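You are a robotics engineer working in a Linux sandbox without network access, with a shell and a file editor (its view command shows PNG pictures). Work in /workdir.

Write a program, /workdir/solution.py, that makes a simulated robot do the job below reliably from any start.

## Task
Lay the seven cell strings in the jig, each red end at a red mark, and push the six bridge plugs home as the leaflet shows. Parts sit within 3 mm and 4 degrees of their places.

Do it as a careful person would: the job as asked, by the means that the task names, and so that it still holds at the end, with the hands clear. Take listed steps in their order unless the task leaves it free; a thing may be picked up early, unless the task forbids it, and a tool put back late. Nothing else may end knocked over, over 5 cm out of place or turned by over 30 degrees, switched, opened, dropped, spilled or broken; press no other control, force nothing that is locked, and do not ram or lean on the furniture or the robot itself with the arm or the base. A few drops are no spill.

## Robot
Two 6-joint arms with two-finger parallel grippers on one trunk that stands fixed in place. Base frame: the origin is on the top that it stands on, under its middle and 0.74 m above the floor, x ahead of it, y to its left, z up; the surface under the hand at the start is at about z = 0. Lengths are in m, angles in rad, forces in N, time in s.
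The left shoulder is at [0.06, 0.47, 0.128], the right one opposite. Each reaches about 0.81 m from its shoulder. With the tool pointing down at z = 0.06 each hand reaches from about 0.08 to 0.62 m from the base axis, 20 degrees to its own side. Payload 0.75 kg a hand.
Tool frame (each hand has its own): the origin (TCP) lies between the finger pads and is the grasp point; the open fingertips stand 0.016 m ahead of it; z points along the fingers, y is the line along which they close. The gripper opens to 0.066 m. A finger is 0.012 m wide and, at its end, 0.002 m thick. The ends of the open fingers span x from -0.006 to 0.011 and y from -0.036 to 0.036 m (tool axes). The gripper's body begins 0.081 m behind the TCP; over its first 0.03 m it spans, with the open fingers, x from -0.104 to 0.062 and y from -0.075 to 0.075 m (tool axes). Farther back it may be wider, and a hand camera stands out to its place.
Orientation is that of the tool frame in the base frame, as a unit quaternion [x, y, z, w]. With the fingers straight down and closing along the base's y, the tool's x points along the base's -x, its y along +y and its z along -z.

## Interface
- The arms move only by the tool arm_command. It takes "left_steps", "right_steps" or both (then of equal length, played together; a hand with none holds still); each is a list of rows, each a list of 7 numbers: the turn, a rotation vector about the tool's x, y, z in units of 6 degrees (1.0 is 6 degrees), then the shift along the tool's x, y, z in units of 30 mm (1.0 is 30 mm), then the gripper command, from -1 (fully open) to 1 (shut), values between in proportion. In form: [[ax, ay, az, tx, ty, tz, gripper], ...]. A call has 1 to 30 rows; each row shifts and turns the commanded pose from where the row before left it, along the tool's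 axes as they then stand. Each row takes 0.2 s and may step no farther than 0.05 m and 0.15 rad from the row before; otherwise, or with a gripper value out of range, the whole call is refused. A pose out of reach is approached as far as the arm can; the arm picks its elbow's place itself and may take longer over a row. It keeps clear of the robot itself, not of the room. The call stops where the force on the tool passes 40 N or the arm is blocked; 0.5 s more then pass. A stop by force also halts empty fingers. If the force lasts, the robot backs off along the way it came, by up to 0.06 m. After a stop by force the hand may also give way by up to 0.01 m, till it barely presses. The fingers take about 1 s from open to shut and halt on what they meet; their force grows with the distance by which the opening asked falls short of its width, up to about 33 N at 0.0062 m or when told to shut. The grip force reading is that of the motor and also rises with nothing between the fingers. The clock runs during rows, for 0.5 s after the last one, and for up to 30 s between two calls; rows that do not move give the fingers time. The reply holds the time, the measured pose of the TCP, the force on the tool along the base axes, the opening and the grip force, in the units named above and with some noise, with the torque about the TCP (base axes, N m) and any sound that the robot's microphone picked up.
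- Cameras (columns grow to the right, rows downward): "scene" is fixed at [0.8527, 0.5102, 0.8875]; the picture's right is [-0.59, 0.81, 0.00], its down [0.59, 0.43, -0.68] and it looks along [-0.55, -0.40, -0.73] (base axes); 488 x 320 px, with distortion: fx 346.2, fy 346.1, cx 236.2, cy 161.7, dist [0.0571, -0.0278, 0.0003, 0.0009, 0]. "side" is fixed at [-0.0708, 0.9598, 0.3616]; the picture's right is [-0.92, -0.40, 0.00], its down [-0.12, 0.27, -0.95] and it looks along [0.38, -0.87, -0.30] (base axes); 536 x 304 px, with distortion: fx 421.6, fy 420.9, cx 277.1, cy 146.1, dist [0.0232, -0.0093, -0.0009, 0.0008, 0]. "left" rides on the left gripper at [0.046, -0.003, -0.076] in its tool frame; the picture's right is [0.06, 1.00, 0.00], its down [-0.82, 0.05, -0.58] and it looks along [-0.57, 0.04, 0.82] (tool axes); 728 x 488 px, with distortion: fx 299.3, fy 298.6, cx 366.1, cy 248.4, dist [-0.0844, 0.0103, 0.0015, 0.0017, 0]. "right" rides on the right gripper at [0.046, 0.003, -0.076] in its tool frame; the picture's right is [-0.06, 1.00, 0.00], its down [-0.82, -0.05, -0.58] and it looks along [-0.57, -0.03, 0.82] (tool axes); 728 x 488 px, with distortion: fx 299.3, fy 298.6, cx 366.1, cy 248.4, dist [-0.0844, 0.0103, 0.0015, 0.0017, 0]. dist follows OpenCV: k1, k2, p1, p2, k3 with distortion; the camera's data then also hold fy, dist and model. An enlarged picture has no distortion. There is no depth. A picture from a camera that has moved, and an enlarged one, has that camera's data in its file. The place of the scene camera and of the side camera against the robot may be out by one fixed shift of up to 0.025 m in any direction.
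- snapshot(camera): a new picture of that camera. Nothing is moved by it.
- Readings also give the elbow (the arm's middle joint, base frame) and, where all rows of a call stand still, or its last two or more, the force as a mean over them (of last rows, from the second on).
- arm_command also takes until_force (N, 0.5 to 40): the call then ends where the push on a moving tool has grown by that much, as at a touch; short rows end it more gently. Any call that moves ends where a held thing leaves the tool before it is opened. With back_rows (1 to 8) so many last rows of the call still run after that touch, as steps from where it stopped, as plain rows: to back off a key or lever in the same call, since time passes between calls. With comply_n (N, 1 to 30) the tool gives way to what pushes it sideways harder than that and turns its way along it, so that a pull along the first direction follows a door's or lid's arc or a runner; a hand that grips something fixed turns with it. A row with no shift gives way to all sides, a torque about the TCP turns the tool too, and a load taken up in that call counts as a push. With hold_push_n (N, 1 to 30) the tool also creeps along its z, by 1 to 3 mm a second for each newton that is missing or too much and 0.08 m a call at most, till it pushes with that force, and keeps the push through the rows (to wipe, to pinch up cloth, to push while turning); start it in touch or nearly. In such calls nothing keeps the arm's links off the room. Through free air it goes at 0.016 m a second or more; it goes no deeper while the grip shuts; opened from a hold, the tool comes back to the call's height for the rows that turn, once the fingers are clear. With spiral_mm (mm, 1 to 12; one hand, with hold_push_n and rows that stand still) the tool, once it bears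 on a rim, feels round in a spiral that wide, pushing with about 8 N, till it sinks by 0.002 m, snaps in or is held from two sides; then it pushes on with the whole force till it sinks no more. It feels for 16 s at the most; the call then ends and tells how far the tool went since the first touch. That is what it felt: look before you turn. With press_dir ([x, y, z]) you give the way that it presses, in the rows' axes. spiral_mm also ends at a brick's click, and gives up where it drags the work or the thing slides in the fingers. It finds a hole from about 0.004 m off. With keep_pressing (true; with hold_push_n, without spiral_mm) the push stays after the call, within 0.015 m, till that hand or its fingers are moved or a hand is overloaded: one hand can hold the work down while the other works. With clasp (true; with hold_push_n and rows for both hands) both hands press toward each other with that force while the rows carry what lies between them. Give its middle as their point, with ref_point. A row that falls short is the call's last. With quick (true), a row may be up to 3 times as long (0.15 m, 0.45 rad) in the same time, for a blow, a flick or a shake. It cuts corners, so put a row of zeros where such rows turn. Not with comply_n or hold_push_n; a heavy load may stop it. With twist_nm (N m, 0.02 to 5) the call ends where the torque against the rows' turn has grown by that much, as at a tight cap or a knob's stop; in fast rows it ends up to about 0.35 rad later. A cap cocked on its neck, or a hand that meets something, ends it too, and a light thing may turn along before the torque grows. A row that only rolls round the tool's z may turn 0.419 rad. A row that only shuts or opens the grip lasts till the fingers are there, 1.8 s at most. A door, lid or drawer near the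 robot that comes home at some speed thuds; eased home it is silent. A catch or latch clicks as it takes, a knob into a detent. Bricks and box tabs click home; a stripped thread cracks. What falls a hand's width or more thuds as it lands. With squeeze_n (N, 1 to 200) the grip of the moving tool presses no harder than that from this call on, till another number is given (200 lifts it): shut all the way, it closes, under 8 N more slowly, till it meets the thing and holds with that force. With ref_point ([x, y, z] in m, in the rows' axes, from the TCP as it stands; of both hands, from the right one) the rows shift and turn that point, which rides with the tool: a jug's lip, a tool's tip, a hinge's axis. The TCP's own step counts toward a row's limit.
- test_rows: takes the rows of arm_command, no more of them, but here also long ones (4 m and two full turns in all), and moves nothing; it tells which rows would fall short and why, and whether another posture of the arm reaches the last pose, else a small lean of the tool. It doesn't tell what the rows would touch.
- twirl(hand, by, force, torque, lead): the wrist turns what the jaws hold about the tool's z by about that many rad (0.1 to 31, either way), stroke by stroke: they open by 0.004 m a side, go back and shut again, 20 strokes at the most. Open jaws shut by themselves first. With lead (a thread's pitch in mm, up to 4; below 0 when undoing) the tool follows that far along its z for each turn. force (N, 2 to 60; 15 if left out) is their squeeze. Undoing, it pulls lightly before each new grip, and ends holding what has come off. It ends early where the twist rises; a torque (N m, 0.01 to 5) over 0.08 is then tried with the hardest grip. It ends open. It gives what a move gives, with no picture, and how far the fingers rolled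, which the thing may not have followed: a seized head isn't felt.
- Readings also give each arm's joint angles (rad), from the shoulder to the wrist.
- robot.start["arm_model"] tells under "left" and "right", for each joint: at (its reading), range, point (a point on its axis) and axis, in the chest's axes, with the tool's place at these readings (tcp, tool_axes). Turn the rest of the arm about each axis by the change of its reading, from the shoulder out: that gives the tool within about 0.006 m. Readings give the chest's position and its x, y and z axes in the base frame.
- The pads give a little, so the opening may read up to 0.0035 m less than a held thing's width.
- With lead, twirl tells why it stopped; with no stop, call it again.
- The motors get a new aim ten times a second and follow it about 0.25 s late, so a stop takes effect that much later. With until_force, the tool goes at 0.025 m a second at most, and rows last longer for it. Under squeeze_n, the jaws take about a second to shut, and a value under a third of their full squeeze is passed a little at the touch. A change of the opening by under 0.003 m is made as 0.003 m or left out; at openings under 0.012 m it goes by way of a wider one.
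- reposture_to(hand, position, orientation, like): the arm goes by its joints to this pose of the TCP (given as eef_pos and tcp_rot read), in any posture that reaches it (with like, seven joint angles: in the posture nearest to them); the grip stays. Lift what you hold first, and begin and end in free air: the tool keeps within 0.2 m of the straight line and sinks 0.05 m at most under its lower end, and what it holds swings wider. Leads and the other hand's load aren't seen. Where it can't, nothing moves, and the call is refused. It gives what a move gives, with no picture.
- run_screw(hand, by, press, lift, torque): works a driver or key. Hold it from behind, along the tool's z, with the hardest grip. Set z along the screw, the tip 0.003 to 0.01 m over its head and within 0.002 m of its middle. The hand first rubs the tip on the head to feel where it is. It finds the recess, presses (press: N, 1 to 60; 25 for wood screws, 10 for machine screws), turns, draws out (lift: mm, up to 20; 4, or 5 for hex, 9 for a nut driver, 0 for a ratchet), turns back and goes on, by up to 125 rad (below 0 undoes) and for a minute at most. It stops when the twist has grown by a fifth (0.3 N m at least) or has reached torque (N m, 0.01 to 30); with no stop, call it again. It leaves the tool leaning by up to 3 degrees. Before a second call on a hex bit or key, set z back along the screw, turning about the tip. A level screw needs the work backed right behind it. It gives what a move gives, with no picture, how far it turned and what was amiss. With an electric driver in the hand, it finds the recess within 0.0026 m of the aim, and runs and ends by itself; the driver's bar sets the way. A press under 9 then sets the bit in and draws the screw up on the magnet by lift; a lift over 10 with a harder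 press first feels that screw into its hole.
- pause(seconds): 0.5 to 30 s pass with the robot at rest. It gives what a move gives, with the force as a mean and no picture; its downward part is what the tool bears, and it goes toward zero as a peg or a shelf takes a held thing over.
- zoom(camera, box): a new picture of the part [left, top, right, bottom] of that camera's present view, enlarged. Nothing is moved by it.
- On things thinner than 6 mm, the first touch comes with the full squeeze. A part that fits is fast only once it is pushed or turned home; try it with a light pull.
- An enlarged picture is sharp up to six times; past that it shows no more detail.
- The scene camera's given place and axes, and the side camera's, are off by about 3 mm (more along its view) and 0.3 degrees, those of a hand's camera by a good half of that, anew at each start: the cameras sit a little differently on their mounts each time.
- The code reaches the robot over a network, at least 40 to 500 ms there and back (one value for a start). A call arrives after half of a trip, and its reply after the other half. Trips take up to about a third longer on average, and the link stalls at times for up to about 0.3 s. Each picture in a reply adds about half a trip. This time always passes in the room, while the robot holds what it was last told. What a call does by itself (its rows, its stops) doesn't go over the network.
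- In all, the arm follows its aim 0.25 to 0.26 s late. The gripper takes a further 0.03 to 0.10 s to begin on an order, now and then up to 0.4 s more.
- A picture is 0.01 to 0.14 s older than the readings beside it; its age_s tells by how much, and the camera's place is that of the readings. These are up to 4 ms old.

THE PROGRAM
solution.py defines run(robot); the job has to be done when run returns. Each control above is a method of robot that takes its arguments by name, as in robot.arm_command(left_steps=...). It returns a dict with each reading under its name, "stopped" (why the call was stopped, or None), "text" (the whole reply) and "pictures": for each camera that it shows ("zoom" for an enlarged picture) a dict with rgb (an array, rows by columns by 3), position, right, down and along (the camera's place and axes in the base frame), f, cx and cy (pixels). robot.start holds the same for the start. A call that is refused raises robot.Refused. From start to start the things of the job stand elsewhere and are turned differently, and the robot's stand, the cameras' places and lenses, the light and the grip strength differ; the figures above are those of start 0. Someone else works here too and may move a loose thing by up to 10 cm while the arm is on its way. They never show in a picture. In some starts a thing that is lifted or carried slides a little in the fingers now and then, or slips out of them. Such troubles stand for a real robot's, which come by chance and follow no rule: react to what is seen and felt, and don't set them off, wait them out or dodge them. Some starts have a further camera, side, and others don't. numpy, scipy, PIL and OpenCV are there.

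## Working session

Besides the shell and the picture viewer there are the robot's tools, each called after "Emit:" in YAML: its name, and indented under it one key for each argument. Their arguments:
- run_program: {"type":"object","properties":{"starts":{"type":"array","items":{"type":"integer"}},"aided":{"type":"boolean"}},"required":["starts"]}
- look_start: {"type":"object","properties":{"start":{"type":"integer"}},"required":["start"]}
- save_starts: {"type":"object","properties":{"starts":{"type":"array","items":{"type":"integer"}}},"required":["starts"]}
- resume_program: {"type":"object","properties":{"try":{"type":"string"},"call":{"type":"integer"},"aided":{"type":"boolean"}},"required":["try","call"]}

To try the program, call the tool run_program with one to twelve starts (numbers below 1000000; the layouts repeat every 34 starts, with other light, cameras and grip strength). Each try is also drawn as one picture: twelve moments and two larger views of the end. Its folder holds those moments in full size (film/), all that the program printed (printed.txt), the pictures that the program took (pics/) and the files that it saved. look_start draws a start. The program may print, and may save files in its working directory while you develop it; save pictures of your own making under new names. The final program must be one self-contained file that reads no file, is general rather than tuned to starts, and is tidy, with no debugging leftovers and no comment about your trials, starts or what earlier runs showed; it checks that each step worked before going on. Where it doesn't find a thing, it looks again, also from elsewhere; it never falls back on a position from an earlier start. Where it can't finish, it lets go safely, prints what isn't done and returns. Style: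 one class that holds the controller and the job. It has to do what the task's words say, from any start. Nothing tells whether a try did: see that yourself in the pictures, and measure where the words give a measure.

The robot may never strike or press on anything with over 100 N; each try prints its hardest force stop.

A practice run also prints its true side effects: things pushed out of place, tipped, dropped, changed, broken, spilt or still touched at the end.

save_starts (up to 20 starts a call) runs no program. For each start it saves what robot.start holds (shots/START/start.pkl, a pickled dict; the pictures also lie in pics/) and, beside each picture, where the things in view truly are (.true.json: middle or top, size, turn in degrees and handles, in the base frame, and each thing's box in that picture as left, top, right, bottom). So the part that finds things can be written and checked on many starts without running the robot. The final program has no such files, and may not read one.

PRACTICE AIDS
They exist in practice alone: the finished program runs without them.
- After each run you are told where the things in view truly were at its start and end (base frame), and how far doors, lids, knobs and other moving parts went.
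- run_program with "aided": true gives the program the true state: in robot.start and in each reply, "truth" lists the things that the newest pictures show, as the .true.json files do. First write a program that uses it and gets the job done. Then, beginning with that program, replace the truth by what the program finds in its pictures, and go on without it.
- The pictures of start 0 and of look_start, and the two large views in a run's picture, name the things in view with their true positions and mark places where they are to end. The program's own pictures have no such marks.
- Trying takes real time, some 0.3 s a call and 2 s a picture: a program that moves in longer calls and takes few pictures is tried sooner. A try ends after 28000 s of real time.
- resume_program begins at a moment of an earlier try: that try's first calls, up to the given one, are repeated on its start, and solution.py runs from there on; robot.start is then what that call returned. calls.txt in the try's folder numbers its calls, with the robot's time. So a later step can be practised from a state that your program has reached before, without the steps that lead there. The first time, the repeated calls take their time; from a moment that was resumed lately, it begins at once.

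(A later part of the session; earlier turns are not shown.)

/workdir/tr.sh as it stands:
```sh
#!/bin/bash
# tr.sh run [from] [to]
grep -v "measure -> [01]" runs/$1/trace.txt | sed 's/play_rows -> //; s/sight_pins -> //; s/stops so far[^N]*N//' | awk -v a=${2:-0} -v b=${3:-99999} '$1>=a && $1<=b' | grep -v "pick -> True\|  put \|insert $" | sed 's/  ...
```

Emit:
run_program:
  starts: [0,6,24]

```text
start 0: the program ran to its end; ended at 1086 s after 735 calls; force stops 0; side effects: none; picture: runs/030_start0/film.png
truly, at the start (base frame, m): short cell string middle [0.404, 0.492, 0.011], turned 143.0 degrees; short cell string middle [0.35, 0.364, 0.011], turned 88.0 degrees; short cell string middle [0.358, 0.286, 0.011], turned 94.0 degrees; short cell string middle [0.285, 0.222, 0.011], turned -88.0 degrees; short cell string middle [0.207, -0.203, 0.011], turned 74.0 degrees; short cell string middle [0.293, -0.29, 0.011], turned -89.0 degrees; short cell string middle [0.235, -0.409, 0.011], turned 70.0 degrees; bridge plug middle [0.359, -0.219, 0.006], turned -102.0 degrees; bridge plug middle [0.543, -0.194, 0.006], turned 47.0 degrees; bridge plug middle [0.425, -0.326, 0.027], turned -91.0 degrees; bridge plug middle [0.615, -0.195, 0.006], turned -132.0 degrees; bridge plug middle [0.384, -0.364, 0.006], turned 81.0 degrees; bridge plug middle [0.554, -0.34, 0.006], turned 109.0 degrees; leaflet middle [0.571, 0.127, 0.133], turned -91.0 degrees; bridge plug holder middle [0.447, -0.326, 0.011], turned -91.0 degrees
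truly, at the end (base frame, m): short cell string middle [0.311, 0.046, 0.029], turned 90.0 degrees; short cell string middle [0.31, 0.092, 0.029], turned -90.0 degrees; short cell string middle [0.31, 0.138, 0.029], turned 90.0 degrees; short cell string middle [0.31, 0.001, 0.029], turned -90.0 degrees; short cell string middle [0.31, -0.133, 0.029], turned 90.0 degrees; short cell string middle [0.31, -0.043, 0.029], turned 90.0 degrees; short cell string middle [0.31, -0.088, 0.029], turned -90.0 degrees; bridge plug middle [0.414, 0.024, 0.028], turned 90.0 degrees; bridge plug middle [0.206, -0.111, 0.028], turned -90.0 degrees; bridge plug middle [0.414, -0.066, 0.028], turned -90.0 degrees; bridge plug middle [0.206, 0.07, 0.028], turned 90.0 degrees; bridge plug middle [0.206, -0.021, 0.028], turned -90.0 degrees; bridge plug middle [0.414, 0.115, 0.028], turned 90.0 degrees; bridge plug holder middle [0.447, -0.326, 0.011], turned -91.0 degrees; leaflet middle [0.571, 0.127, 0.133], turned -91.0 degrees
All strings are laid and all plugs are home.
{'survey': 1, 'fill': 13, 'pick': 17, 'put': 16, 'insert': 6, 'push_home': 6, 'drag': 1, 'inspect': 1} 210 pics

start 6: the program ran to its end; ended at 1270 s after 766 calls; force stops 0; side effects: none; picture: runs/030_start6/film.png
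truly, at the start (base frame, m): short cell string middle [0.268, 0.438, 0.011], turned -103.0 degrees; short cell string middle [0.329, 0.327, 0.011], turned 96.0 degrees; short cell string middle [0.267, 0.238, 0.011], turned 90.0 degrees; short cell string middle [0.259, 0.169, 0.011], turned -87.0 degrees; short cell string middle [0.339, -0.268, 0.011], turned 90.0 degrees; short cell string middle [0.33, -0.347, 0.011], turned -87.0 degrees; short cell string middle [0.366, -0.531, 0.011], turned 32.0 degrees; bridge plug middle [0.49, -0.233, 0.006], turned -16.0 degrees; bridge plug middle [0.585, -0.221, 0.006], turned -6.0 degrees; bridge plug middle [0.478, -0.363, 0.027], turned -90.0 degrees; bridge plug middle [0.703, -0.256, 0.006], turned 63.0 degrees; bridge plug middle [0.385, -0.406, 0.006], turned -82.0 degrees; bridge plug middle [0.501, -0.529, 0.006], turned 31.0 degrees; bridge plug holder middle [0.5, -0.363, 0.011], turned -90.0 degrees; leaflet middle [0.625, 0.066, 0.133], turned -90.0 degrees
truly, at the end (base frame, m): short cell string middle [0.36, 0.042, 0.029], turned -90.0 degrees; short cell string middle [0.36, -0.004, 0.029], turned 90.0 degrees; short cell string middle [0.36, 0.087, 0.029], turned 90.0 degrees; short cell string middle [0.36, -0.048, 0.029], turned -90.0 degrees; short cell string middle [0.359, -0.093, 0.029], turned 90.0 degrees; short cell string middle [0.36, -0.183, 0.029], turned 90.0 degrees; short cell string middle [0.361, -0.138, 0.029], turned -90.0 degrees; bridge plug middle [0.256, -0.161, 0.028], turned 90.0 degrees; bridge plug middle [0.464, -0.026, 0.028], turned 90.0 degrees; bridge plug middle [0.464, -0.116, 0.028], turned -90.0 degrees; bridge plug middle [0.256, 0.02, 0.028], turned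 -90.0 degrees; bridge plug middle [0.464, 0.064, 0.028], turned 90.0 degrees; bridge plug middle [0.256, -0.071, 0.028], turned -90.0 degrees; bridge plug holder middle [0.499, -0.363, 0.011], turned -90.0 degrees
All strings are laid and all plugs are home.
{'survey': 1, 'fill': 13, 'pick': 16, 'put': 16, 'insert': 6, 'push_home': 6, 'drag': 1, 'inspect': 1} 231 pics

start 24: the program ran to its end; ended at 1461 s after 776 calls; force stops 0; side effects: none; picture: runs/030_start24/film.png
truly, at the start (base frame, m): short cell string middle [0.336, 0.494, 0.011], turned 11.0 degrees; short cell string middle [0.288, 0.355, 0.011], turned 89.0 degrees; short cell string middle [0.27, 0.293, 0.011], turned 90.0 degrees; short cell string middle [0.248, 0.224, 0.011], turned -84.0 degrees; short cell string middle [0.292, -0.208, 0.011], turned 89.0 degrees; short cell string middle [0.245, -0.286, 0.011], turned -97.0 degrees; short cell string middle [0.301, -0.453, 0.011], turned -29.0 degrees; bridge plug middle [0.504, -0.107, 0.006], turned -100.0 degrees; bridge plug middle [0.633, -0.157, 0.006], turned 55.0 degrees; bridge plug middle [0.386, -0.331, 0.006], turned -77.0 degrees; bridge plug middle [0.582, -0.338, 0.006], turned 175.0 degrees; bridge plug middle [0.4, -0.435, 0.006], turned 41.0 degrees; bridge plug middle [0.575, -0.4, 0.006], turned -100.0 degrees; bridge plug holder middle [0.45, -0.313, 0.011], turned -90.0 degrees; leaflet middle [0.568, 0.146, 0.133], turned -86.0 degrees
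truly, at the end (base frame, m): short cell string middle [0.311, 0.002, 0.029], turned -90.0 degrees; short cell string middle [0.311, 0.136, 0.029], turned 90.0 degrees; short cell string middle [0.31, 0.092, 0.029], turned -90.0 degrees; short cell string middle [0.31, 0.047, 0.029], turned 90.0 degrees; short cell string middle [0.309, -0.043, 0.029], turned 90.0 degrees; short cell string middle [0.31, -0.134, 0.029], turned 90.0 degrees; short cell string middle [0.311, -0.088, 0.029], turned -90.0 degrees; bridge plug middle [0.206, -0.021, 0.028], turned -90.0 degrees; bridge plug middle [0.206, 0.07, 0.028], turned -90.0 degrees; bridge plug middle [0.414, 0.115, 0.028], turned 90.0 degrees; bridge plug middle [0.414, 0.025, 0.028], turned 90.0 degrees; bridge plug middle [0.414, -0.066, 0.028], turned 90.0 degrees; bridge plug middle [0.206, -0.111, 0.028], turned 90.0 degrees; bridge plug holder middle [0.45, -0.313, 0.011], turned -90.0 degrees; leaflet middle [0.568, 0.146, 0.133], turned -86.0 degrees
All strings are laid and all plugs are home.
{'survey': 1, 'fill': 13, 'pick': 19, 'put': 18, 'insert': 6, 'push_home': 6, 'drag': 1, 'inspect': 1} 223 pics
```

```bash
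cd /workdir && cat > sm.sh <<'E'
#!/bin/bash
# short summary of oddities in a run
for r in "$@"; do echo "#### $r"; grep -E "FAIL|NO PLAN|SET DOWN|drag|find_lost|examine|False|stop|thud|SNAP|lay ->|low$" runs/$r/trace.txt | grep -v "^ *[0-9.]* *play_rows -> f .*F [-0-9.]*  $" | sed 's/play_rows -> //; s/stops so far[^N]*N//; s/  */ /g' | cut -c1-${W:-140}; done
E
chmod +x sm.sh; ./sm.sh 030_start0 030_start6 030_start24
```

```text
#### 030_start0
 135.7 lay -> [-0.2 -1.2 3.3 -0. 1.2 -0.2]
 176.3 lay -> [ 0.5 -0.9 3.9 -0.4 1.4 -0.2]
 219.7 lay -> [-0.3 0.7 2.4 0.3 1.3 -0.1]
 256.3 lay -> [ 0.4 1.9 5.8 0.7 1.4 -0.4]
 304.2 lay -> [-0.1 1. 2.7 -0. -1.2 -0.2]
 338.4 lay -> [-0.3 -1. 2.3 -0. -1.4 -0.2]
 372.8 lay -> [-0.4 -0.9 2.3 -0.2 1.1 -0.6]
 425.3 sits -> False [-0. -0.2 7.2 -1.3 -0.1 -0.9]
 444.6 f 12 tip [ 0.2 0. -6.4] rot [-0.4 0.1 0.3] F 12.5 SNAP 
 498.1 sits -> False [-0.3 -0.2 7.4 0.1 2.1 -0. ]
 528.1 f 12 tip [-0.9 0.6 -8.2] rot [0.2 0.7 0.2] F 17.0 SNAP 
 625.1 sits -> False [-0.9 0.7 8.2 -1.7 -1.3 -0. ]
 650.6 f 12 tip [-0.5 -0.9 -8.3] rot [ 0. -0. -0.1] F 12.3 SNAP 
 780.4 sits -> False [ 0.5 0.6 8.9 -0.1 -1.3 0.1]
 802.2 f 15 tip [ 1.2 -0.6 -8. ] rot [-0.4 -0.2 0.1] F 16.6 SNAP 
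 812.7 pick -> False w 0.0457
 938.2 sits -> False [ 0.3 0.6 8.4 -0.8 -1.7 0.3]
 954.4 f 15 tip [ 0.6 -0.9 -7.7] rot [-0.3 -0.4 0.4] F 15.9 SNAP 
 958.6 plan -> NO PLAN
 958.6 drag [ 620.4 -202.6 5.9]
1036.1 sits -> False [-0.1 -0.1 6.5 -0.8 1.9 -0. ]
1065.3 f 15 tip [-0.5 -0.3 -8.3] rot [0.1 0.2 0.1] F 15.4 SNAP 
#### 030_start6
 217.2 lay -> [-0.1 -0.1 2.2 -0.5 1.2 0.3]
 252.9 lay -> [ 0.9 -0. 2.3 -0.4 1.3 -0.4]
 300.2 lay -> [-0.1 0.5 2. -0. 1.1 0. ]
 330.9 lay -> [0.8 0.1 2.3 0.2 1.6 0. ]
 376.0 lay -> [ 0.5 1.4 2.1 0. 1. -0.3]
 420.8 lay -> [-0.4 -0.2 2.9 0.2 -1.2 -0.3]
 461.4 lay -> [-0.8 0.3 1.8 0.4 -1.3 0.1]
 531.3 sits -> False [ 0.1 -0.4 6.8 0.7 -0.4 -0.1]
 551.7 f 12 tip [ -1.6 -1.1 -14.7] rot [-0.6 0.4 0.1] F 12.2 SNAP 
 664.2 sits -> False [-0.4 -0.2 7.6 3. 1.9 0.3]
 686.5 f 15 tip [-3.6 -0.1 -6.2] rot [ 1.3 2.1 -1.1] F 17.5 SNAP 
 810.9 sits -> False [-0.7 0.2 6.6 -1.7 -0.1 0.1]
 836.5 f 12 tip [-0.3 -0.9 -7. ] rot [-0.2 0.5 0.3] F 12.8 SNAP 
 906.6 sits -> False [-0.9 0.4 9.2 1.4 0.8 0.5]
 930.8 f 15 tip [-0.6 -1.4 -9.6] rot [-0.5 0.2 0.5] F 15.0 SNAP 
1045.0 sits -> False [ 0.5 0.2 7.4 0.2 -1.1 -0.1]
1063.5 f 15 tip [-0.4 -1. -8. ] rot [-0.6 -0. 0.1] F 14.3 SNAP 
1068.2 plan -> NO PLAN
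1068.2 drag [ 702.7 -256.9 6.2]
1230.0 sits -> False [ 0.2 0.5 7.3 0.3 -1.3 0. ]
1245.5 f 12 tip [ 0.7 0.5 -7.6] rot [ 0.2 -0.2 0. ] F 12.5 SNAP 
#### 030_start24
 138.9 pick -> False w 0.034
 180.2 lay -> [-0. 0.6 2.1 0.1 1.2 -0.1]
 220.0 lay -> [ 0.9 -0.5 4.9 -0.3 1.4 0.3]
 288.5 lay -> [-0.3 0.3 3.5 0.3 1.3 0.1]
 325.4 lay -> [-1. -0.5 2.2 -0.2 -1.1 -0.1]
 380.7 lay -> [-0.1 0.5 1.3 -0. 1. 0.2]
 444.6 lay -> [ 0.1 0. 2.1 0.2 -1.3 -0.1]
 500.0 lay -> [-0.3 1.4 1.8 0.6 1.6 -0.5]
 623.8 sits -> False [-1.1 0.2 8.7 1.6 -1.2 -0. ]
 654.9 f 12 tip [ 0.4 -0.3 -5. ] rot [-0.1 -0.3 -0. ] F 13.3 SNAP 
 782.9 sits -> False [-0.9 1.4 8.6 -0.9 -0.4 0.2]
 815.5 f 12 tip [ 0.2 -0.3 -8.1] rot [0.1 0.1 0. ] F 17.6 SNAP 
 976.4 sits -> False [ 1.3 0.6 7.1 -1.8 -5.3 0.3]
1009.4 f 15 tip [-0.4 -1. -5.9] rot [-0.1 -0.1 -0. ] F 16.3 SNAP 
1073.1 sits -> False [-0.7 0.4 7.9 2.3 0.4 0.7]
1095.9 f 12 tip [-0.7 -0.7 -9.4] rot [-0.3 0.2 -0.2] F 13.5 SNAP 
1235.5 sits -> False [ 0.6 0.7 9.4 -0.6 -1.4 0. ]
1254.4 f 12 tip [-0.1 -0.5 -8.4] rot [-0.7 -0.1 0.2] F 10.0 SNAP 
1259.8 plan -> NO PLAN
1259.8 drag [ 622.7 -156.5 13.6]
1410.4 sits -> False [ 0.2 0.8 7.7 0.5 -1.8 -0.2]
1430.9 f 15 tip [ 0.7 -0.3 -6.8] rot [ 0.4 -0.2 -0.1] F 12.6 SNAP 
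```

View /workdir/runs/030_start6/film.png

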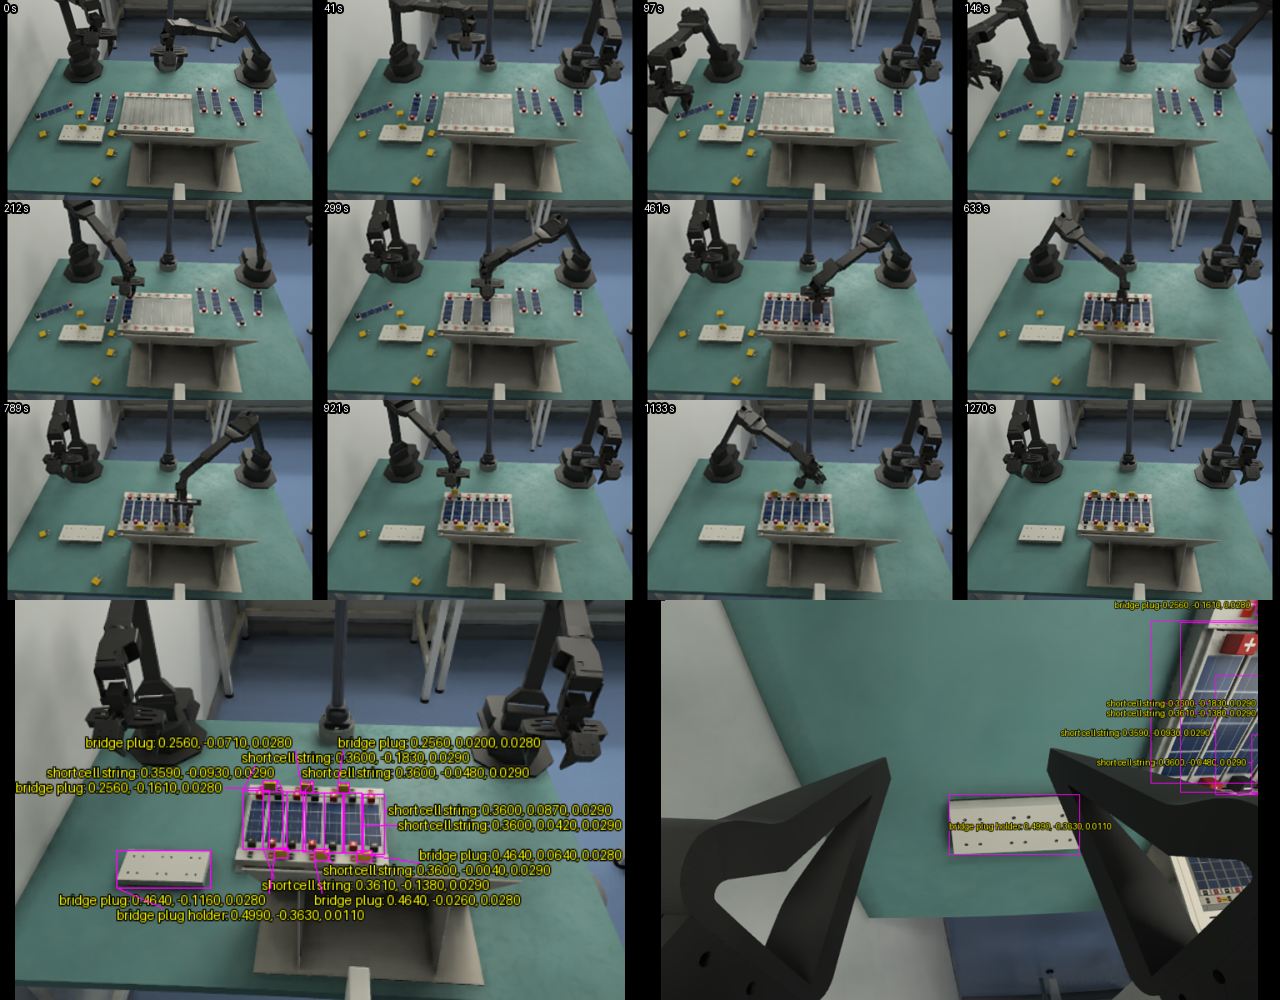

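```bash
cd /workdir && ls runs/030_start6 && du -sh runs && df -h /workdir | tail -1 && sed -i 's/|False|stop|thud|SNAP|lay ->|low\$/|[^s] -> False|stop|thud|low$|add -> .*NEW/' sm.sh && cat sm.sh
```

```text
calls.txt
film
film.png
pics
printed.txt
solution.py
start.pkl
state.pkl
trace.txt
1.8G	runs
/dev/vda        252G  3.4G   78G   5% /
#!/bin/bash
# short summary of oddities in a run
for r in "$@"; do echo "#### $r"; grep -E "FAIL|NO PLAN|SET DOWN|drag|find_lost|examine|[^s] -> False|stop|thud|low$|add -> .*NEW" runs/$r/trace.txt | grep -v "^ *[0-9.]* *play_rows -> f .*F [-0-9.]*  $" | sed 's/play_rows -> //; s/stops so far[^N]*N//; s/  */ /g' | cut -c1-${W:-140}; done
```

Emit:
run_program:
  starts: [19,27,15,2,3,4]

```text
start 19: the program ran to its end; ended at 1389 s after 704 calls; force stops 0; side effects: none; picture: runs/031_start19/film.png
truly, at the start (base frame, m): short cell string middle [0.293, 0.443, 0.011], turned -111.0 degrees; short cell string middle [0.279, 0.343, 0.011], turned 83.0 degrees; short cell string middle [0.21, 0.22, 0.011], turned 105.0 degrees; short cell string middle [0.426, 0.221, 0.011], turned -91.0 degrees; short cell string middle [0.306, -0.264, 0.011], turned 85.0 degrees; short cell string middle [0.343, -0.34, 0.011], turned -89.0 degrees; short cell string middle [0.311, -0.489, 0.011], turned -39.0 degrees; bridge plug middle [0.472, -0.285, 0.027], turned -88.0 degrees; bridge plug middle [0.687, -0.198, 0.006], turned 3.0 degrees; bridge plug middle [0.474, -0.347, 0.027], turned -88.0 degrees; bridge plug middle [0.607, -0.302, 0.006], turned 168.0 degrees; bridge plug middle [0.474, -0.508, 0.006], turned 29.0 degrees; bridge plug middle [0.691, -0.349, 0.006], turned 106.0 degrees; leaflet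 middle [0.637, 0.072, 0.133], turned -90.0 degrees; bridge plug holder middle [0.496, -0.346, 0.011], turned -88.0 degrees
truly, at the end (base frame, m): short cell string middle [0.36, 0.041, 0.029], turned -90.0 degrees; short cell string middle [0.36, 0.087, 0.029], turned 90.0 degrees; short cell string middle [0.359, -0.002, 0.029], turned 90.0 degrees; short cell string middle [0.36, -0.049, 0.029], turned -90.0 degrees; short cell string middle [0.36, -0.093, 0.029], turned 90.0 degrees; short cell string middle [0.359, -0.182, 0.029], turned 90.0 degrees; short cell string middle [0.36, -0.138, 0.029], turned -90.0 degrees; bridge plug middle [0.464, -0.026, 0.028], turned -90.0 degrees; bridge plug middle [0.713, -0.185, 0.006], turned 6.0 degrees; bridge plug middle [0.464, -0.116, 0.028], turned -90.0 degrees; bridge plug middle [0.256, -0.161, 0.028], turned -90.0 degrees; bridge plug middle [0.464, 0.065, 0.028], turned 90.0 degrees; bridge plug middle [0.256, -0.071, 0.028], turned -90.0 degrees; bridge plug holder middle [0.496, -0.346, 0.011], turned -88.0 degrees
Not done: bridge plug 6
{'survey': 2, 'fill': 39, 'pick': 16, 'put': 15, 'insert': 5, 'push_home': 5, 'find_lost': 1, 'drag': 60, 'inspect': 3} 221 pics

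start 27: the program ran to its end; ended at 1283 s after 784 calls; force stops 0; side effects: none; picture: runs/031_start27/film.png
truly, at the start (base frame, m): short cell string middle [0.259, 0.428, 0.011], turned 86.0 degrees; short cell string middle [0.26, 0.34, 0.011], turned -91.0 degrees; short cell string middle [0.278, 0.239, 0.011], turned 94.0 degrees; short cell string middle [0.285, 0.154, 0.011], turned -91.0 degrees; short cell string middle [0.262, -0.262, 0.011], turned 86.0 degrees; short cell string middle [0.259, -0.333, 0.011], turned -95.0 degrees; short cell string middle [0.206, -0.488, 0.011], turned -2.0 degrees; bridge plug middle [0.4, -0.3, 0.027], turned -59.0 degrees; bridge plug middle [0.438, -0.277, 0.027], turned -59.0 degrees; bridge plug middle [0.433, -0.353, 0.027], turned -59.0 degrees; bridge plug middle [0.47, -0.33, 0.027], turned -59.0 degrees; bridge plug middle [0.347, -0.501, 0.006], turned -175.0 degrees; bridge plug middle [0.48, -0.527, 0.006], turned 76.0 degrees; bridge plug holder middle [0.451, -0.341, 0.011], turned -59.0 degrees; leaflet middle [0.52, 0.041, 0.133], turned -85.0 degrees
truly, at the end (base frame, m): short cell string middle [0.26, -0.047, 0.029], turned -90.0 degrees; short cell string middle [0.26, -0.004, 0.029], turned 90.0 degrees; short cell string middle [0.26, -0.138, 0.029], turned -90.0 degrees; short cell string middle [0.26, 0.086, 0.029], turned 90.0 degrees; short cell string middle [0.261, -0.093, 0.029], turned 90.0 degrees; short cell string middle [0.26, -0.183, 0.029], turned 90.0 degrees; short cell string middle [0.26, 0.042, 0.029], turned -90.0 degrees; bridge plug middle [0.364, 0.065, 0.028], turned 90.0 degrees; bridge plug middle [0.156, -0.161, 0.028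], turned -90.0 degrees; bridge plug middle [0.364, -0.116, 0.028], turned -90.0 degrees; bridge plug middle [0.364, -0.026, 0.028], turned -90.0 degrees; bridge plug middle [0.156, -0.071, 0.028], turned -90.0 degrees; bridge plug middle [0.156, 0.02, 0.028], turned -90.0 degrees; bridge plug holder middle [0.449, -0.342, 0.011], turned -58.0 degrees; leaflet middle [0.52, 0.041, 0.133], turned -85.0 degrees
All strings are laid and all plugs are home.
{'survey': 3, 'fill': 13, 'pick': 21, 'put': 18, 'find_lost': 2, 'drag': 1, 'insert': 6, 'push_home': 6, 'inspect': 1} 223 pics

start 15: the program ran to its end; ended at 1096 s after 659 calls; force stops 0; side effects: none; picture: runs/031_start15/film.png
truly, at the start (base frame, m): short cell string middle [0.331, 0.432, 0.011], turned 86.0 degrees; short cell string middle [0.267, 0.319, 0.011], turned 102.0 degrees; short cell string middle [0.28, 0.242, 0.011], turned 92.0 degrees; short cell string middle [0.333, 0.164, 0.011], turned -87.0 degrees; short cell string middle [0.257, -0.26, 0.011], turned 92.0 degrees; short cell string middle [0.233, -0.342, 0.011], turned -78.0 degrees; short cell string middle [0.323, -0.562, 0.011], turned 99.0 degrees; bridge plug middle [0.428, -0.301, 0.027], turned -90.0 degrees; bridge plug middle [0.504, -0.208, 0.006], turned 5.0 degrees; bridge plug middle [0.353, -0.459, 0.006], turned -55.0 degrees; bridge plug middle [0.618, -0.253, 0.006], turned -136.0 degrees; bridge plug middle [0.377, -0.486, 0.006], turned -152.0 degrees; bridge plug middle [0.608, -0.332, 0.006], turned 161.0 degrees; leaflet middle [0.582, 0.061, 0.133], turned -90.0 degrees; bridge plug holder middle [0.45, -0.363, 0.011], turned -90.0 degrees
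truly, at the end (base frame, m): short cell string middle [0.31, 0.042, 0.029], turned -90.0 degrees; short cell string middle [0.309, -0.048, 0.029], turned -90.0 degrees; short cell string middle [0.309, 0.087, 0.029], turned 90.0 degrees; short cell string middle [0.31, -0.004, 0.029], turned 90.0 degrees; short cell string middle [0.31, -0.184, 0.029], turned 90.0 degrees; short cell string middle [0.31, -0.094, 0.029], turned 90.0 degrees; short cell string middle [0.309, -0.139, 0.029], turned -90.0 degrees; bridge plug middle [0.414, -0.116, 0.028], turned -90.0 degrees; bridge plug middle [0.414, -0.026, 0.028], turned 90.0 degrees; bridge plug middle [0.206, -0.161, 0.028], turned -90.0 degrees; bridge plug middle [0.206, 0.02, 0.028], turned -90.0 degrees; bridge plug middle [0.206, -0.071, 0.028], turned -90.0 degrees; bridge plug middle [0.414, 0.065, 0.028], turned 90.0 degrees; bridge plug holder middle [0.449, -0.363, 0.011], turned -90.0 degrees
All strings are laid and all plugs are home.
{'survey': 2, 'fill': 13, 'pick': 16, 'put': 15, 'find_lost': 1, 'insert': 6, 'push_home': 6, 'drag': 1, 'inspect': 1} 192 pics

start 2: the program ran to its end; ended at 1397 s after 923 calls; force stops 0; side effects: none; picture: runs/031_start2/film.png
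truly, at the start (base frame, m): short cell string middle [0.268, 0.437, 0.011], turned 12.0 degrees; short cell string middle [0.26, 0.306, 0.011], turned 89.0 degrees; short cell string middle [0.32, 0.247, 0.011], turned 89.0 degrees; short cell string middle [0.296, 0.177, 0.011], turned -91.0 degrees; short cell string middle [0.286, -0.272, 0.011], turned 89.0 degrees; short cell string middle [0.243, -0.363, 0.011], turned -87.0 degrees; short cell string middle [0.258, -0.502, 0.011], turned -159.0 degrees; bridge plug middle [0.502, -0.158, 0.006], turned -58.0 degrees; bridge plug middle [0.532, -0.226, 0.006], turned -137.0 degrees; bridge plug middle [0.428, -0.363, 0.027], turned -90.0 degrees; bridge plug middle [0.585, -0.371, 0.006], turned 38.0 degrees; bridge plug middle [0.428, -0.425, 0.027], turned -90.0 degrees; bridge plug middle [0.427, -0.524, 0.006], turned 65.0 degrees; leaflet middle [0.57, 0.115, 0.133], turned -87.0 degrees; bridge plug holder middle [0.45, -0.363, 0.011], turned -90.0 degrees
truly, at the end (base frame, m): short cell string middle [0.31, -0.048, 0.029], turned -90.0 degrees; short cell string middle [0.31, 0.041, 0.029], turned -90.0 degrees; short cell string middle [0.31, -0.003, 0.029], turned 90.0 degrees; short cell string middle [0.31, 0.087, 0.029], turned 90.0 degrees; short cell string middle [0.31, -0.183, 0.029], turned 90.0 degrees; short cell string middle [0.31, -0.093, 0.029], turned 90.0 degrees; short cell string middle [0.311, -0.138, 0.029], turned -90.0 degrees; bridge plug middle [0.206, -0.161, 0.028], turned -90.0 degrees; bridge plug middle [0.414, 0.065, 0.028], turned 90.0 degrees; bridge plug middle [0.414, -0.026, 0.028], turned -90.0 degrees; bridge plug middle [0.206, -0.071, 0.028], turned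 -90.0 degrees; bridge plug middle [0.414, -0.116, 0.028], turned -90.0 degrees; bridge plug middle [0.206, 0.02, 0.028], turned -90.0 degrees; bridge plug holder middle [0.449, -0.364, 0.011], turned -90.0 degrees; leaflet middle [0.57, 0.115, 0.133], turned -87.0 degrees
All strings are laid and all plugs are home.
{'survey': 1, 'fill': 13, 'pick': 17, 'put': 25, 'insert': 13, 'push_home': 6, 'inspect': 1} 276 pics

start 3: the program ran to its end; ended at 1524 s after 900 calls; force stops 0; side effects: none; picture: runs/031_start3/film.png
truly, at the start (base frame, m): short cell string middle [0.415, 0.497, 0.011], turned 152.0 degrees; short cell string middle [0.346, 0.36, 0.011], turned 91.0 degrees; short cell string middle [0.336, 0.292, 0.011], turned 93.0 degrees; short cell string middle [0.307, 0.219, 0.011], turned -90.0 degrees; short cell string middle [0.305, -0.207, 0.011], turned 86.0 degrees; short cell string middle [0.305, -0.314, 0.011], turned -96.0 degrees; short cell string middle [0.317, -0.481, 0.011], turned 5.0 degrees; bridge plug middle [0.486, -0.201, 0.006], turned -123.0 degrees; bridge plug middle [0.573, -0.24, 0.006], turned 142.0 degrees; bridge plug middle [0.478, -0.313, 0.027], turned -90.0 degrees; bridge plug middle [0.522, -0.313, 0.027], turned -90.0 degrees; bridge plug middle [0.42, -0.409, 0.006], turned -122.0 degrees; bridge plug middle [0.685, -0.28, 0.006], turned 10.0 degrees; leaflet middle [0.632, 0.153, 0.133], turned -90.0 degrees; bridge plug holder middle [0.5, -0.313, 0.011], turned -90.0 degrees
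truly, at the end (base frame, m): short cell string middle [0.361, 0.092, 0.029], turned -90.0 degrees; short cell string middle [0.361, 0.003, 0.029], turned -90.0 degrees; short cell string middle [0.36, 0.047, 0.029], turned 90.0 degrees; short cell string middle [0.359, 0.137, 0.029], turned 90.0 degrees; short cell string middle [0.361, -0.043, 0.029], turned 90.0 degrees; short cell string middle [0.359, -0.132, 0.029], turned 90.0 degrees; short cell string middle [0.36, -0.088, 0.029], turned -90.0 degrees; bridge plug middle [0.256, -0.02, 0.028], turned -90.0 degrees; bridge plug middle [0.256, -0.111, 0.028], turned -90.0 degrees; bridge plug middle [0.464, -0.066, 0.028], turned -90.0 degrees; bridge plug middle [0.464, 0.025, 0.028], turned -90.0 degrees; bridge plug middle [0.464, 0.115, 0.028], turned 90.0 degrees; bridge plug middle [0.256, 0.07, 0.028], turned 90.0 degrees; bridge plug holder middle [0.5, -0.313, 0.011], turned -90.0 degrees; leaflet middle [0.632, 0.153, 0.133], turned -90.0 degrees
All strings are laid and all plugs are home.
{'survey': 2, 'fill': 13, 'pick': 18, 'put': 19, 'insert': 8, 'push_home': 7, 'drag': 2, 'find_lost': 1, 'inspect': 1} 272 pics

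start 4: the program ran to its end; ended at 1084 s after 804 calls; force stops 0; side effects: none; picture: runs/031_start4/film.png
truly, at the start (base frame, m): short cell string middle [0.145, 0.292, 0.011], turned -65.0 degrees; short cell string middle [0.386, 0.361, 0.011], turned 102.0 degrees; short cell string middle [0.404, 0.25, 0.011], turned 83.0 degrees; short cell string middle [0.293, 0.161, 0.011], turned -85.0 degrees; short cell string middle [0.302, -0.265, 0.011], turned 86.0 degrees; short cell string middle [0.247, -0.361, 0.011], turned 67.0 degrees; short cell string middle [0.262, -0.495, 0.011], turned -100.0 degrees; bridge plug middle [0.434, -0.249, 0.006], turned -151.0 degrees; bridge plug middle [0.559, -0.172, 0.006], turned -7.0 degrees; bridge plug middle [0.478, -0.363, 0.027], turned -90.0 degrees; bridge plug middle [0.605, -0.253, 0.006], turned -48.0 degrees; bridge plug middle [0.416, -0.405, 0.006], turned -155.0 degrees; bridge plug middle [0.573, -0.475, 0.006], turned 20.0 degrees; bridge plug holder middle [0.5, -0.363, 0.011], turned -90.0 degrees; leaflet middle [0.631, 0.138, 0.133], turned -92.0 degrees
truly, at the end (base frame, m): short cell string middle [0.359, 0.042, 0.029], turned -90.0 degrees; short cell string middle [0.36, -0.002, 0.029], turned 90.0 degrees; short cell string middle [0.359, 0.088, 0.029], turned 90.0 degrees; short cell string middle [0.359, -0.048, 0.029], turned -90.0 degrees; short cell string middle [0.36, -0.183, 0.029], turned 90.0 degrees; short cell string middle [0.36, -0.092, 0.029], turned 90.0 degrees; short cell string middle [0.361, -0.137, 0.029], turned -90.0 degrees; bridge plug middle [0.256, 0.02, 0.028], turned -90.0 degrees; bridge plug middle [0.256, -0.161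, 0.028], turned 90.0 degrees; bridge plug middle [0.464, -0.116, 0.028], turned -90.0 degrees; bridge plug middle [0.464, 0.065, 0.028], turned 90.0 degrees; bridge plug middle [0.464, -0.025, 0.028], turned 90.0 degrees; bridge plug middle [0.256, -0.071, 0.028], turned -90.0 degrees; bridge plug holder middle [0.499, -0.363, 0.011], turned -90.0 degrees; leaflet middle [0.631, 0.138, 0.133], turned -92.0 degrees
All strings are laid and all plugs are home.
{'survey': 1, 'fill': 13, 'pick': 16, 'put': 16, 'insert': 7, 'push_home': 7, 'inspect': 1} 241 pics
```

```bash
cd /workdir && ./sm.sh 031_start19 | awk '!s[$2 $3 $4 $5]++' | head -20; ./sm.sh 031_start27 031_start15 031_start2 031_start3 031_start4
```

```text
#### 031_start19
 911.3 pick -> False w 0.0458
 911.3 find_lost plug[ 691.2 -356.5 6.1]
1041.6 plan -> NO PLAN
1041.6 drag [ 692.5 -196.8 6.1]
1072.9 drag [ 702.7 -192.6 6. ]
1099.2 drag [ 704.8 -191.6 6. ]
1124.9 drag [ 707.8 -191.1 6. ]
1149.5 drag [ 709.7 -189.8 6. ]
1180.4 drag [ 712.8 -187. 6. ]
1209.3 drag [ 718. -186.7 6. ]
1232.7 drag [ 721. -184.5 6. ]
1232.7 fill -> FAILED
#### 031_start27
 43.5 F [ 1.6 -2.9 -1.4] the right upper arm leant on something, up to 37 N hardest press of base, trunk or arm so far: 33 N stops so far: 1
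 44.4 go -> FAILED right [ 154.9 -245.8 147.3] [ 157.3 -250.2 153.6]
 240.6 F [ 2.9 1.6 -0.2] hardest press of base, trunk or arm so far: 33 N stops so far: 1 stopped in row 8 (right hand): the held thing left
 241.5 pick -> False w 0.0
 241.5 find_lost string[ 259.8 -264.2 35.3]
 353.5 F [-1.7 0.4 0.3] hardest press of base, trunk or arm so far: 33 N stops so far: 1 stopped in row 8 (left hand): the held thing left t
 354.4 pick -> False w 0.0
 354.4 find_lost string[283.9 155.4 35.1]
 646.6 plan -> NO PLAN
 646.6 drag [ 198.9 -489.8 0. ]
 669.1 4 F [-7.7 -1.9 6.4] hardest press of base, trunk or arm so far: 33 N stops so far: 1
1148.2 pick -> False w 0.0458
#### 031_start15
 206.5 F [-0.2 -1.3 0.8] stopped in row 8 (left hand): the held thing left the tool; the commanded pose is now the measured one
 207.5 pick -> False w 0.0
 207.5 find_lost string[276.9 242.1 35.6]
 973.5 plan -> NO PLAN
 973.5 drag [ 620.7 -254.9 6.1]
#### 031_start2
 668.9 settle -> False off [-6.3 6. 4.5]
 668.9 insert -> False
 682.1 settle -> False off [-0.5 3.4 6.5]
 682.1 insert -> False
 703.8 settle -> False off [ 5.1 -1.3 0.3]
 703.8 insert -> False
 713.5 settle -> False off [-1.6 -2. -0.8]
 713.5 insert -> False
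 716.7 go -> FAILED right [397. 55.7 89.3] [212. 18. 78.8]
 716.7 go -> FAILED right [397. 55.7 89.3] [192.9 17.8 78.8]
 716.7 go -> FAILED right [397. 55.7 89.3] [212.5 -72. 78.8]
 962.4 settle -> False off [3.1 1.3 3.3]
 962.4 insert -> False
#### 031_start3
 913.5 plan -> NO PLAN
 913.5 drag [ 681.6 -275.9 13.1] [ 492.1 -199.7 5.9]
1217.8 insert -> False
1242.6 measure -> FAIL bad1
1244.8 measure -> FAIL bad2
1244.8 find_lost plug[259. -19.4 30.6]
1383.6 plan -> NO PLAN
1383.6 drag [ 681.6 -275.9 13.1]
#### 031_start4
 334.8 pick -> False w 0.0338
 616.0 settle -> False off [-0.4 3.5 5. ]
 616.0 insert -> False
```

```bash
cd /workdir && cat off.py; ./tr.sh 031_start2 640 760; ./tr.sh 031_start2 940 990
```

```text
import json,pickle,sys
from job import *
exec(open('dev/common.py').read())
def load(path):
    j=StringJob.__new__(StringJob); j.__dict__.update(pickle.load(open('runs/'+path,'rb'))[0]); return j
def view_of(j,arm,png,width=None):
    d=json.load(open(png[:-3]+'json')); d['rgb']=cv2.imread(png)[...,::-1].copy()
    if width is not None: arm.width=width
    j.robot=SimpleNamespace(snapshot=lambda camera:{'pictures':{camera:d}})
    v=j.look(arm); arm.q=v.q; return v
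import glob,os
def pic_of(run,call):
    calls=[l.split() for l in open(f'runs/{run}/calls.txt')]; idx=[int(c[0]) for c in calls if c[-1] in('zoom','snapshot')]
    fs=sorted((f for f in glob.glob(f'runs/{run}/pics/*.png') if not os.path.basename(f).startswith('000')),key=lambda f:int(os.path.basename(f).split('_')[0]))
    return fs[idx.index(call)-len(idx)]
def pic_at(run,time):
    calls=[l.split() for l in open(f'runs/{run}/calls.txt')]
    c=min((c for c in calls if c[-1] in('zoom','snapshot')),key=lambda c:abs(float(c[1])-time)+.001*int(c[0]))
    return pic_of(run,int(c[0]))
def both(j,v,*pairs):
    im=v.image[...,2::-1].astype(np.uint8)
    for t,r in pairs:
        o=overlay(j,v,t,r); im=np.where((o!=v.image[...,2::-1]).any(2)[...,None],o,im)
    return im
 647.4 settle -> True off [-0.4 -0.6 -2.6]
 647.4 [ 1.6 -0.7 1.2] rot [-1.2 -0.1 0.9] jig wide 1.00 12 [0. 0. 0.]
 650.0 press right lean 44.1
 651.5 f 3 tip [ 0.4 -0.3 -0.1] rot [ 0.5 0.6 -0.2] F 9.7 
 652.9 f 5.5 tip [ 0.1 -1. -1.1] rot [ 1.4 1.8 -0.7] F 13.5 
 654.4 f 8 tip [-0.8 -1. -0.6] rot [ 1.9 2.7 -1.2] F 17.5 
 655.9 f 10 tip [-7.9 -0.7 -3.9] rot [ 2.2 4.6 -1.4] F 20.0 
 656.8 [-13.1 -0.9 8.2] rot [-1.8 1.4 -1.4] jig wide 0.97 30 [0.7 0. 0.5]
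 668.9 settle -> False off [-6.3 6. 4.5]
 668.9 insert -> False
 672.3 [-0.7 0.3 14.8] rot [-0.4 -1.7 0.3] jig wide 1.00 15 [0. 0. 0.]
 682.1 settle -> False off [-0.5 3.4 6.5]
 682.1 insert -> False
 685.5 [-1.2 0.2 17.2] rot [ 1.5 -1. -0.2] jig wide 1.00 15 [0. 0. 0.]
 694.6 settle -> True off [ 2.2 -1.7 -1.1]
 694.6 [ 6.8 -4. 0.7] rot [ 1.2 3.3 -0.5] jig wide 0.00 0 [0. 0. 0.]
 703.8 settle -> False off [ 5.1 -1.3 0.3]
 703.8 insert -> False
 707.3 [14. -1.9 12.2] rot [-0.9 14.5 -0.4] jig wide 0.97 32 [0.6 0.3 0.6]
 713.5 settle -> False off [-1.6 -2. -0.8]
 713.5 insert -> False
 716.7 go -> FAILED right [397. 55.7 89.3] [212. 18. 78.8]
 716.7 go -> FAILED right [397. 55.7 89.3] [192.9 17.8 78.8]
 716.7 go -> FAILED right [397. 55.7 89.3] [212.5 -72. 78.8]
 736.7 [ 0.9 0.1 15.7] rot [-0.7 0. -0.2] jig zoom 0.95 38 [ 0.9 -0.5 0.4]
 745.0 [ 0.5 -0.4 2.2] rot [-0.2 -0.1 -0.2] jig wide 0.94 97 [ 0.8 -0.7 0.4]
 747.3 press right lean 22.4
 748.8 f 3 tip [-0.6 0. -1.1] rot [ 0.3 0.4 -0.4] F 3.3 
 750.3 f 5.5 tip [-0.4 0.2 -1.5] rot [ 0.5 0.6 -0.8] F 6.8 
 751.7 f 8 tip [-1. 0.4 -2.5] rot [ 0.9 1.3 -1.4] F 10.7 
 753.2 f 10 tip [-0.6 0.1 -2.6] rot [ 1.1 1.4 -1.9] F 14.5 
 754.1 [-0.4 0.4 -3.6] rot [-1.7 -1.3 -1.8] jig wide 0.92 96 [ 1. -0.6 0.6]
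 941.1 f 10 tip [-3.3 -1.3 -2.2] rot [ 1.5 2. -2.1] F 23.0 
 942.0 [-3.5 1.8 5.7] rot [-3.8 3.9 -1.3] jig wide 0.89 32 [ 1. -0.4 1. ]
 952.5 settle -> True off [0.1 2.1 2.5]
 952.5 [-0.3 -2.3 7.7] rot [ 2.8 -1.1 -0.8] jig wide 1.00 24 [ 1.3 -0.6 0.9]
 962.4 settle -> False off [3.1 1.3 3.3]
 962.4 insert -> False
 965.8 [ 5.4 3.5 10. ] rot [-1.8 1.7 0.4] jig wide 0.90 52 [ 0.8 -0.6 1.1]
 974.3 [ 1.6 -1.9 4. ] rot [-0.7 -0.1 0.1] jig wide 0.94 32 [ 1. -0.4 0.8]
 977.9 [ 0.6 -1. 3.1] rot [-0.1 -0.2 0.3] jig wide 0.97 30 [ 1.1 -0.5 0.9]
 985.9 [ 1.2 -0. 3.4] rot [-0.2 0. 0.2] jig wide 0.97 29 [ 1. -0.6 1. ]
 988.2 press right lean 51.2
 989.6 f 3 tip [-0.4 0.1 -0.2] rot [ 0.2 0.2 -0.1] F 9.8 
```

```bash
cd /workdir && ./tr.sh 031_start19 1040 1240 | head -40; awk '$0 ~ /4[2-4]\.[0-9] s/' runs/031_start27/calls.txt | head -5 | cut -c1-300; head -30 runs/031_start27/calls.txt | cut -c1-200 | tail -8
```

```text
1041.6 sits -> True [-0.2 -0.2 -0.2 -0.1 0. 0.1]
1041.6 fill == bridge plug 6
1041.6 plan -> NO PLAN
1041.6 drag [ 692.5 -196.8 6.1]
1066.8 4 F [14.6 4.9 6.3] 
1072.9 add -> plug [ 702.7 -192.6 6. ] z [-1. -0. -0.]
1072.9 plan -> NO PLAN
1072.9 drag [ 702.7 -192.6 6. ]
1093.1 4 F [14.7 4.5 5.5] 
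1099.2 add -> plug [ 704.8 -191.6 6. ] z [-1. -0. -0.]
1099.2 plan -> NO PLAN
1099.2 drag [ 704.8 -191.6 6. ]
1119.3 4 F [14.2 2.2 6.9] 
1124.9 add -> plug [ 707.8 -191.1 6. ] z [-1. -0. -0.]
1124.9 plan -> NO PLAN
1124.9 drag [ 707.8 -191.1 6. ]
1144.0 4 F [15.4 4.1 6.3] 
1149.5 add -> plug [ 709.7 -189.8 6. ] z [-1. -0. -0.]
1149.5 plan -> NO PLAN
1149.5 drag [ 709.7 -189.8 6. ]
1174.8 4 F [14.9 3.6 6.1] 
1180.4 add -> plug [ 712.8 -187. 6. ] z [-1. -0. -0.]
1180.4 plan -> NO PLAN
1180.4 drag [ 712.8 -187. 6. ]
1203.7 4 F [13.6 5.5 2.9] 
1209.3 add -> plug [ 718. -186.7 6. ] z [-1. -0. 0.]
1209.3 plan -> NO PLAN
1209.3 drag [ 718. -186.7 6. ]
1227.1 4 F [12.5 5.8 2.8] 
1232.7 add -> plug [ 721. -184.5 6. ] z [-1. -0. 0.]
1232.7 plan -> NO PLAN
1232.7 drag [ 721. -184.5 6. ]
1232.7 plan -> NO PLAN
1232.7 drag [ 721. -184.5 6. ]
1232.7 plan -> NO PLAN
1232.7 drag [ 721. -184.5 6. ]
1232.7 plan -> NO PLAN
1232.7 drag [ 721. -184.5 6. ]
1232.7 plan -> NO PLAN
1232.7 drag [ 721. -184.5 6. ]
24 43.5 s arm_command
25 44.4 s reposture_to
26 44.5 s snapshot
76 143.8 s arm_command
77 144.0 s snapshot
23 40.4 s snapshot
24 43.5 s arm_command
25 44.4 s reposture_to
26 44.5 s snapshot
27 48.0 s arm_command
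28 48.1 s snapshot
29 51.8 s arm_command
30 52.0 s snapshot
```

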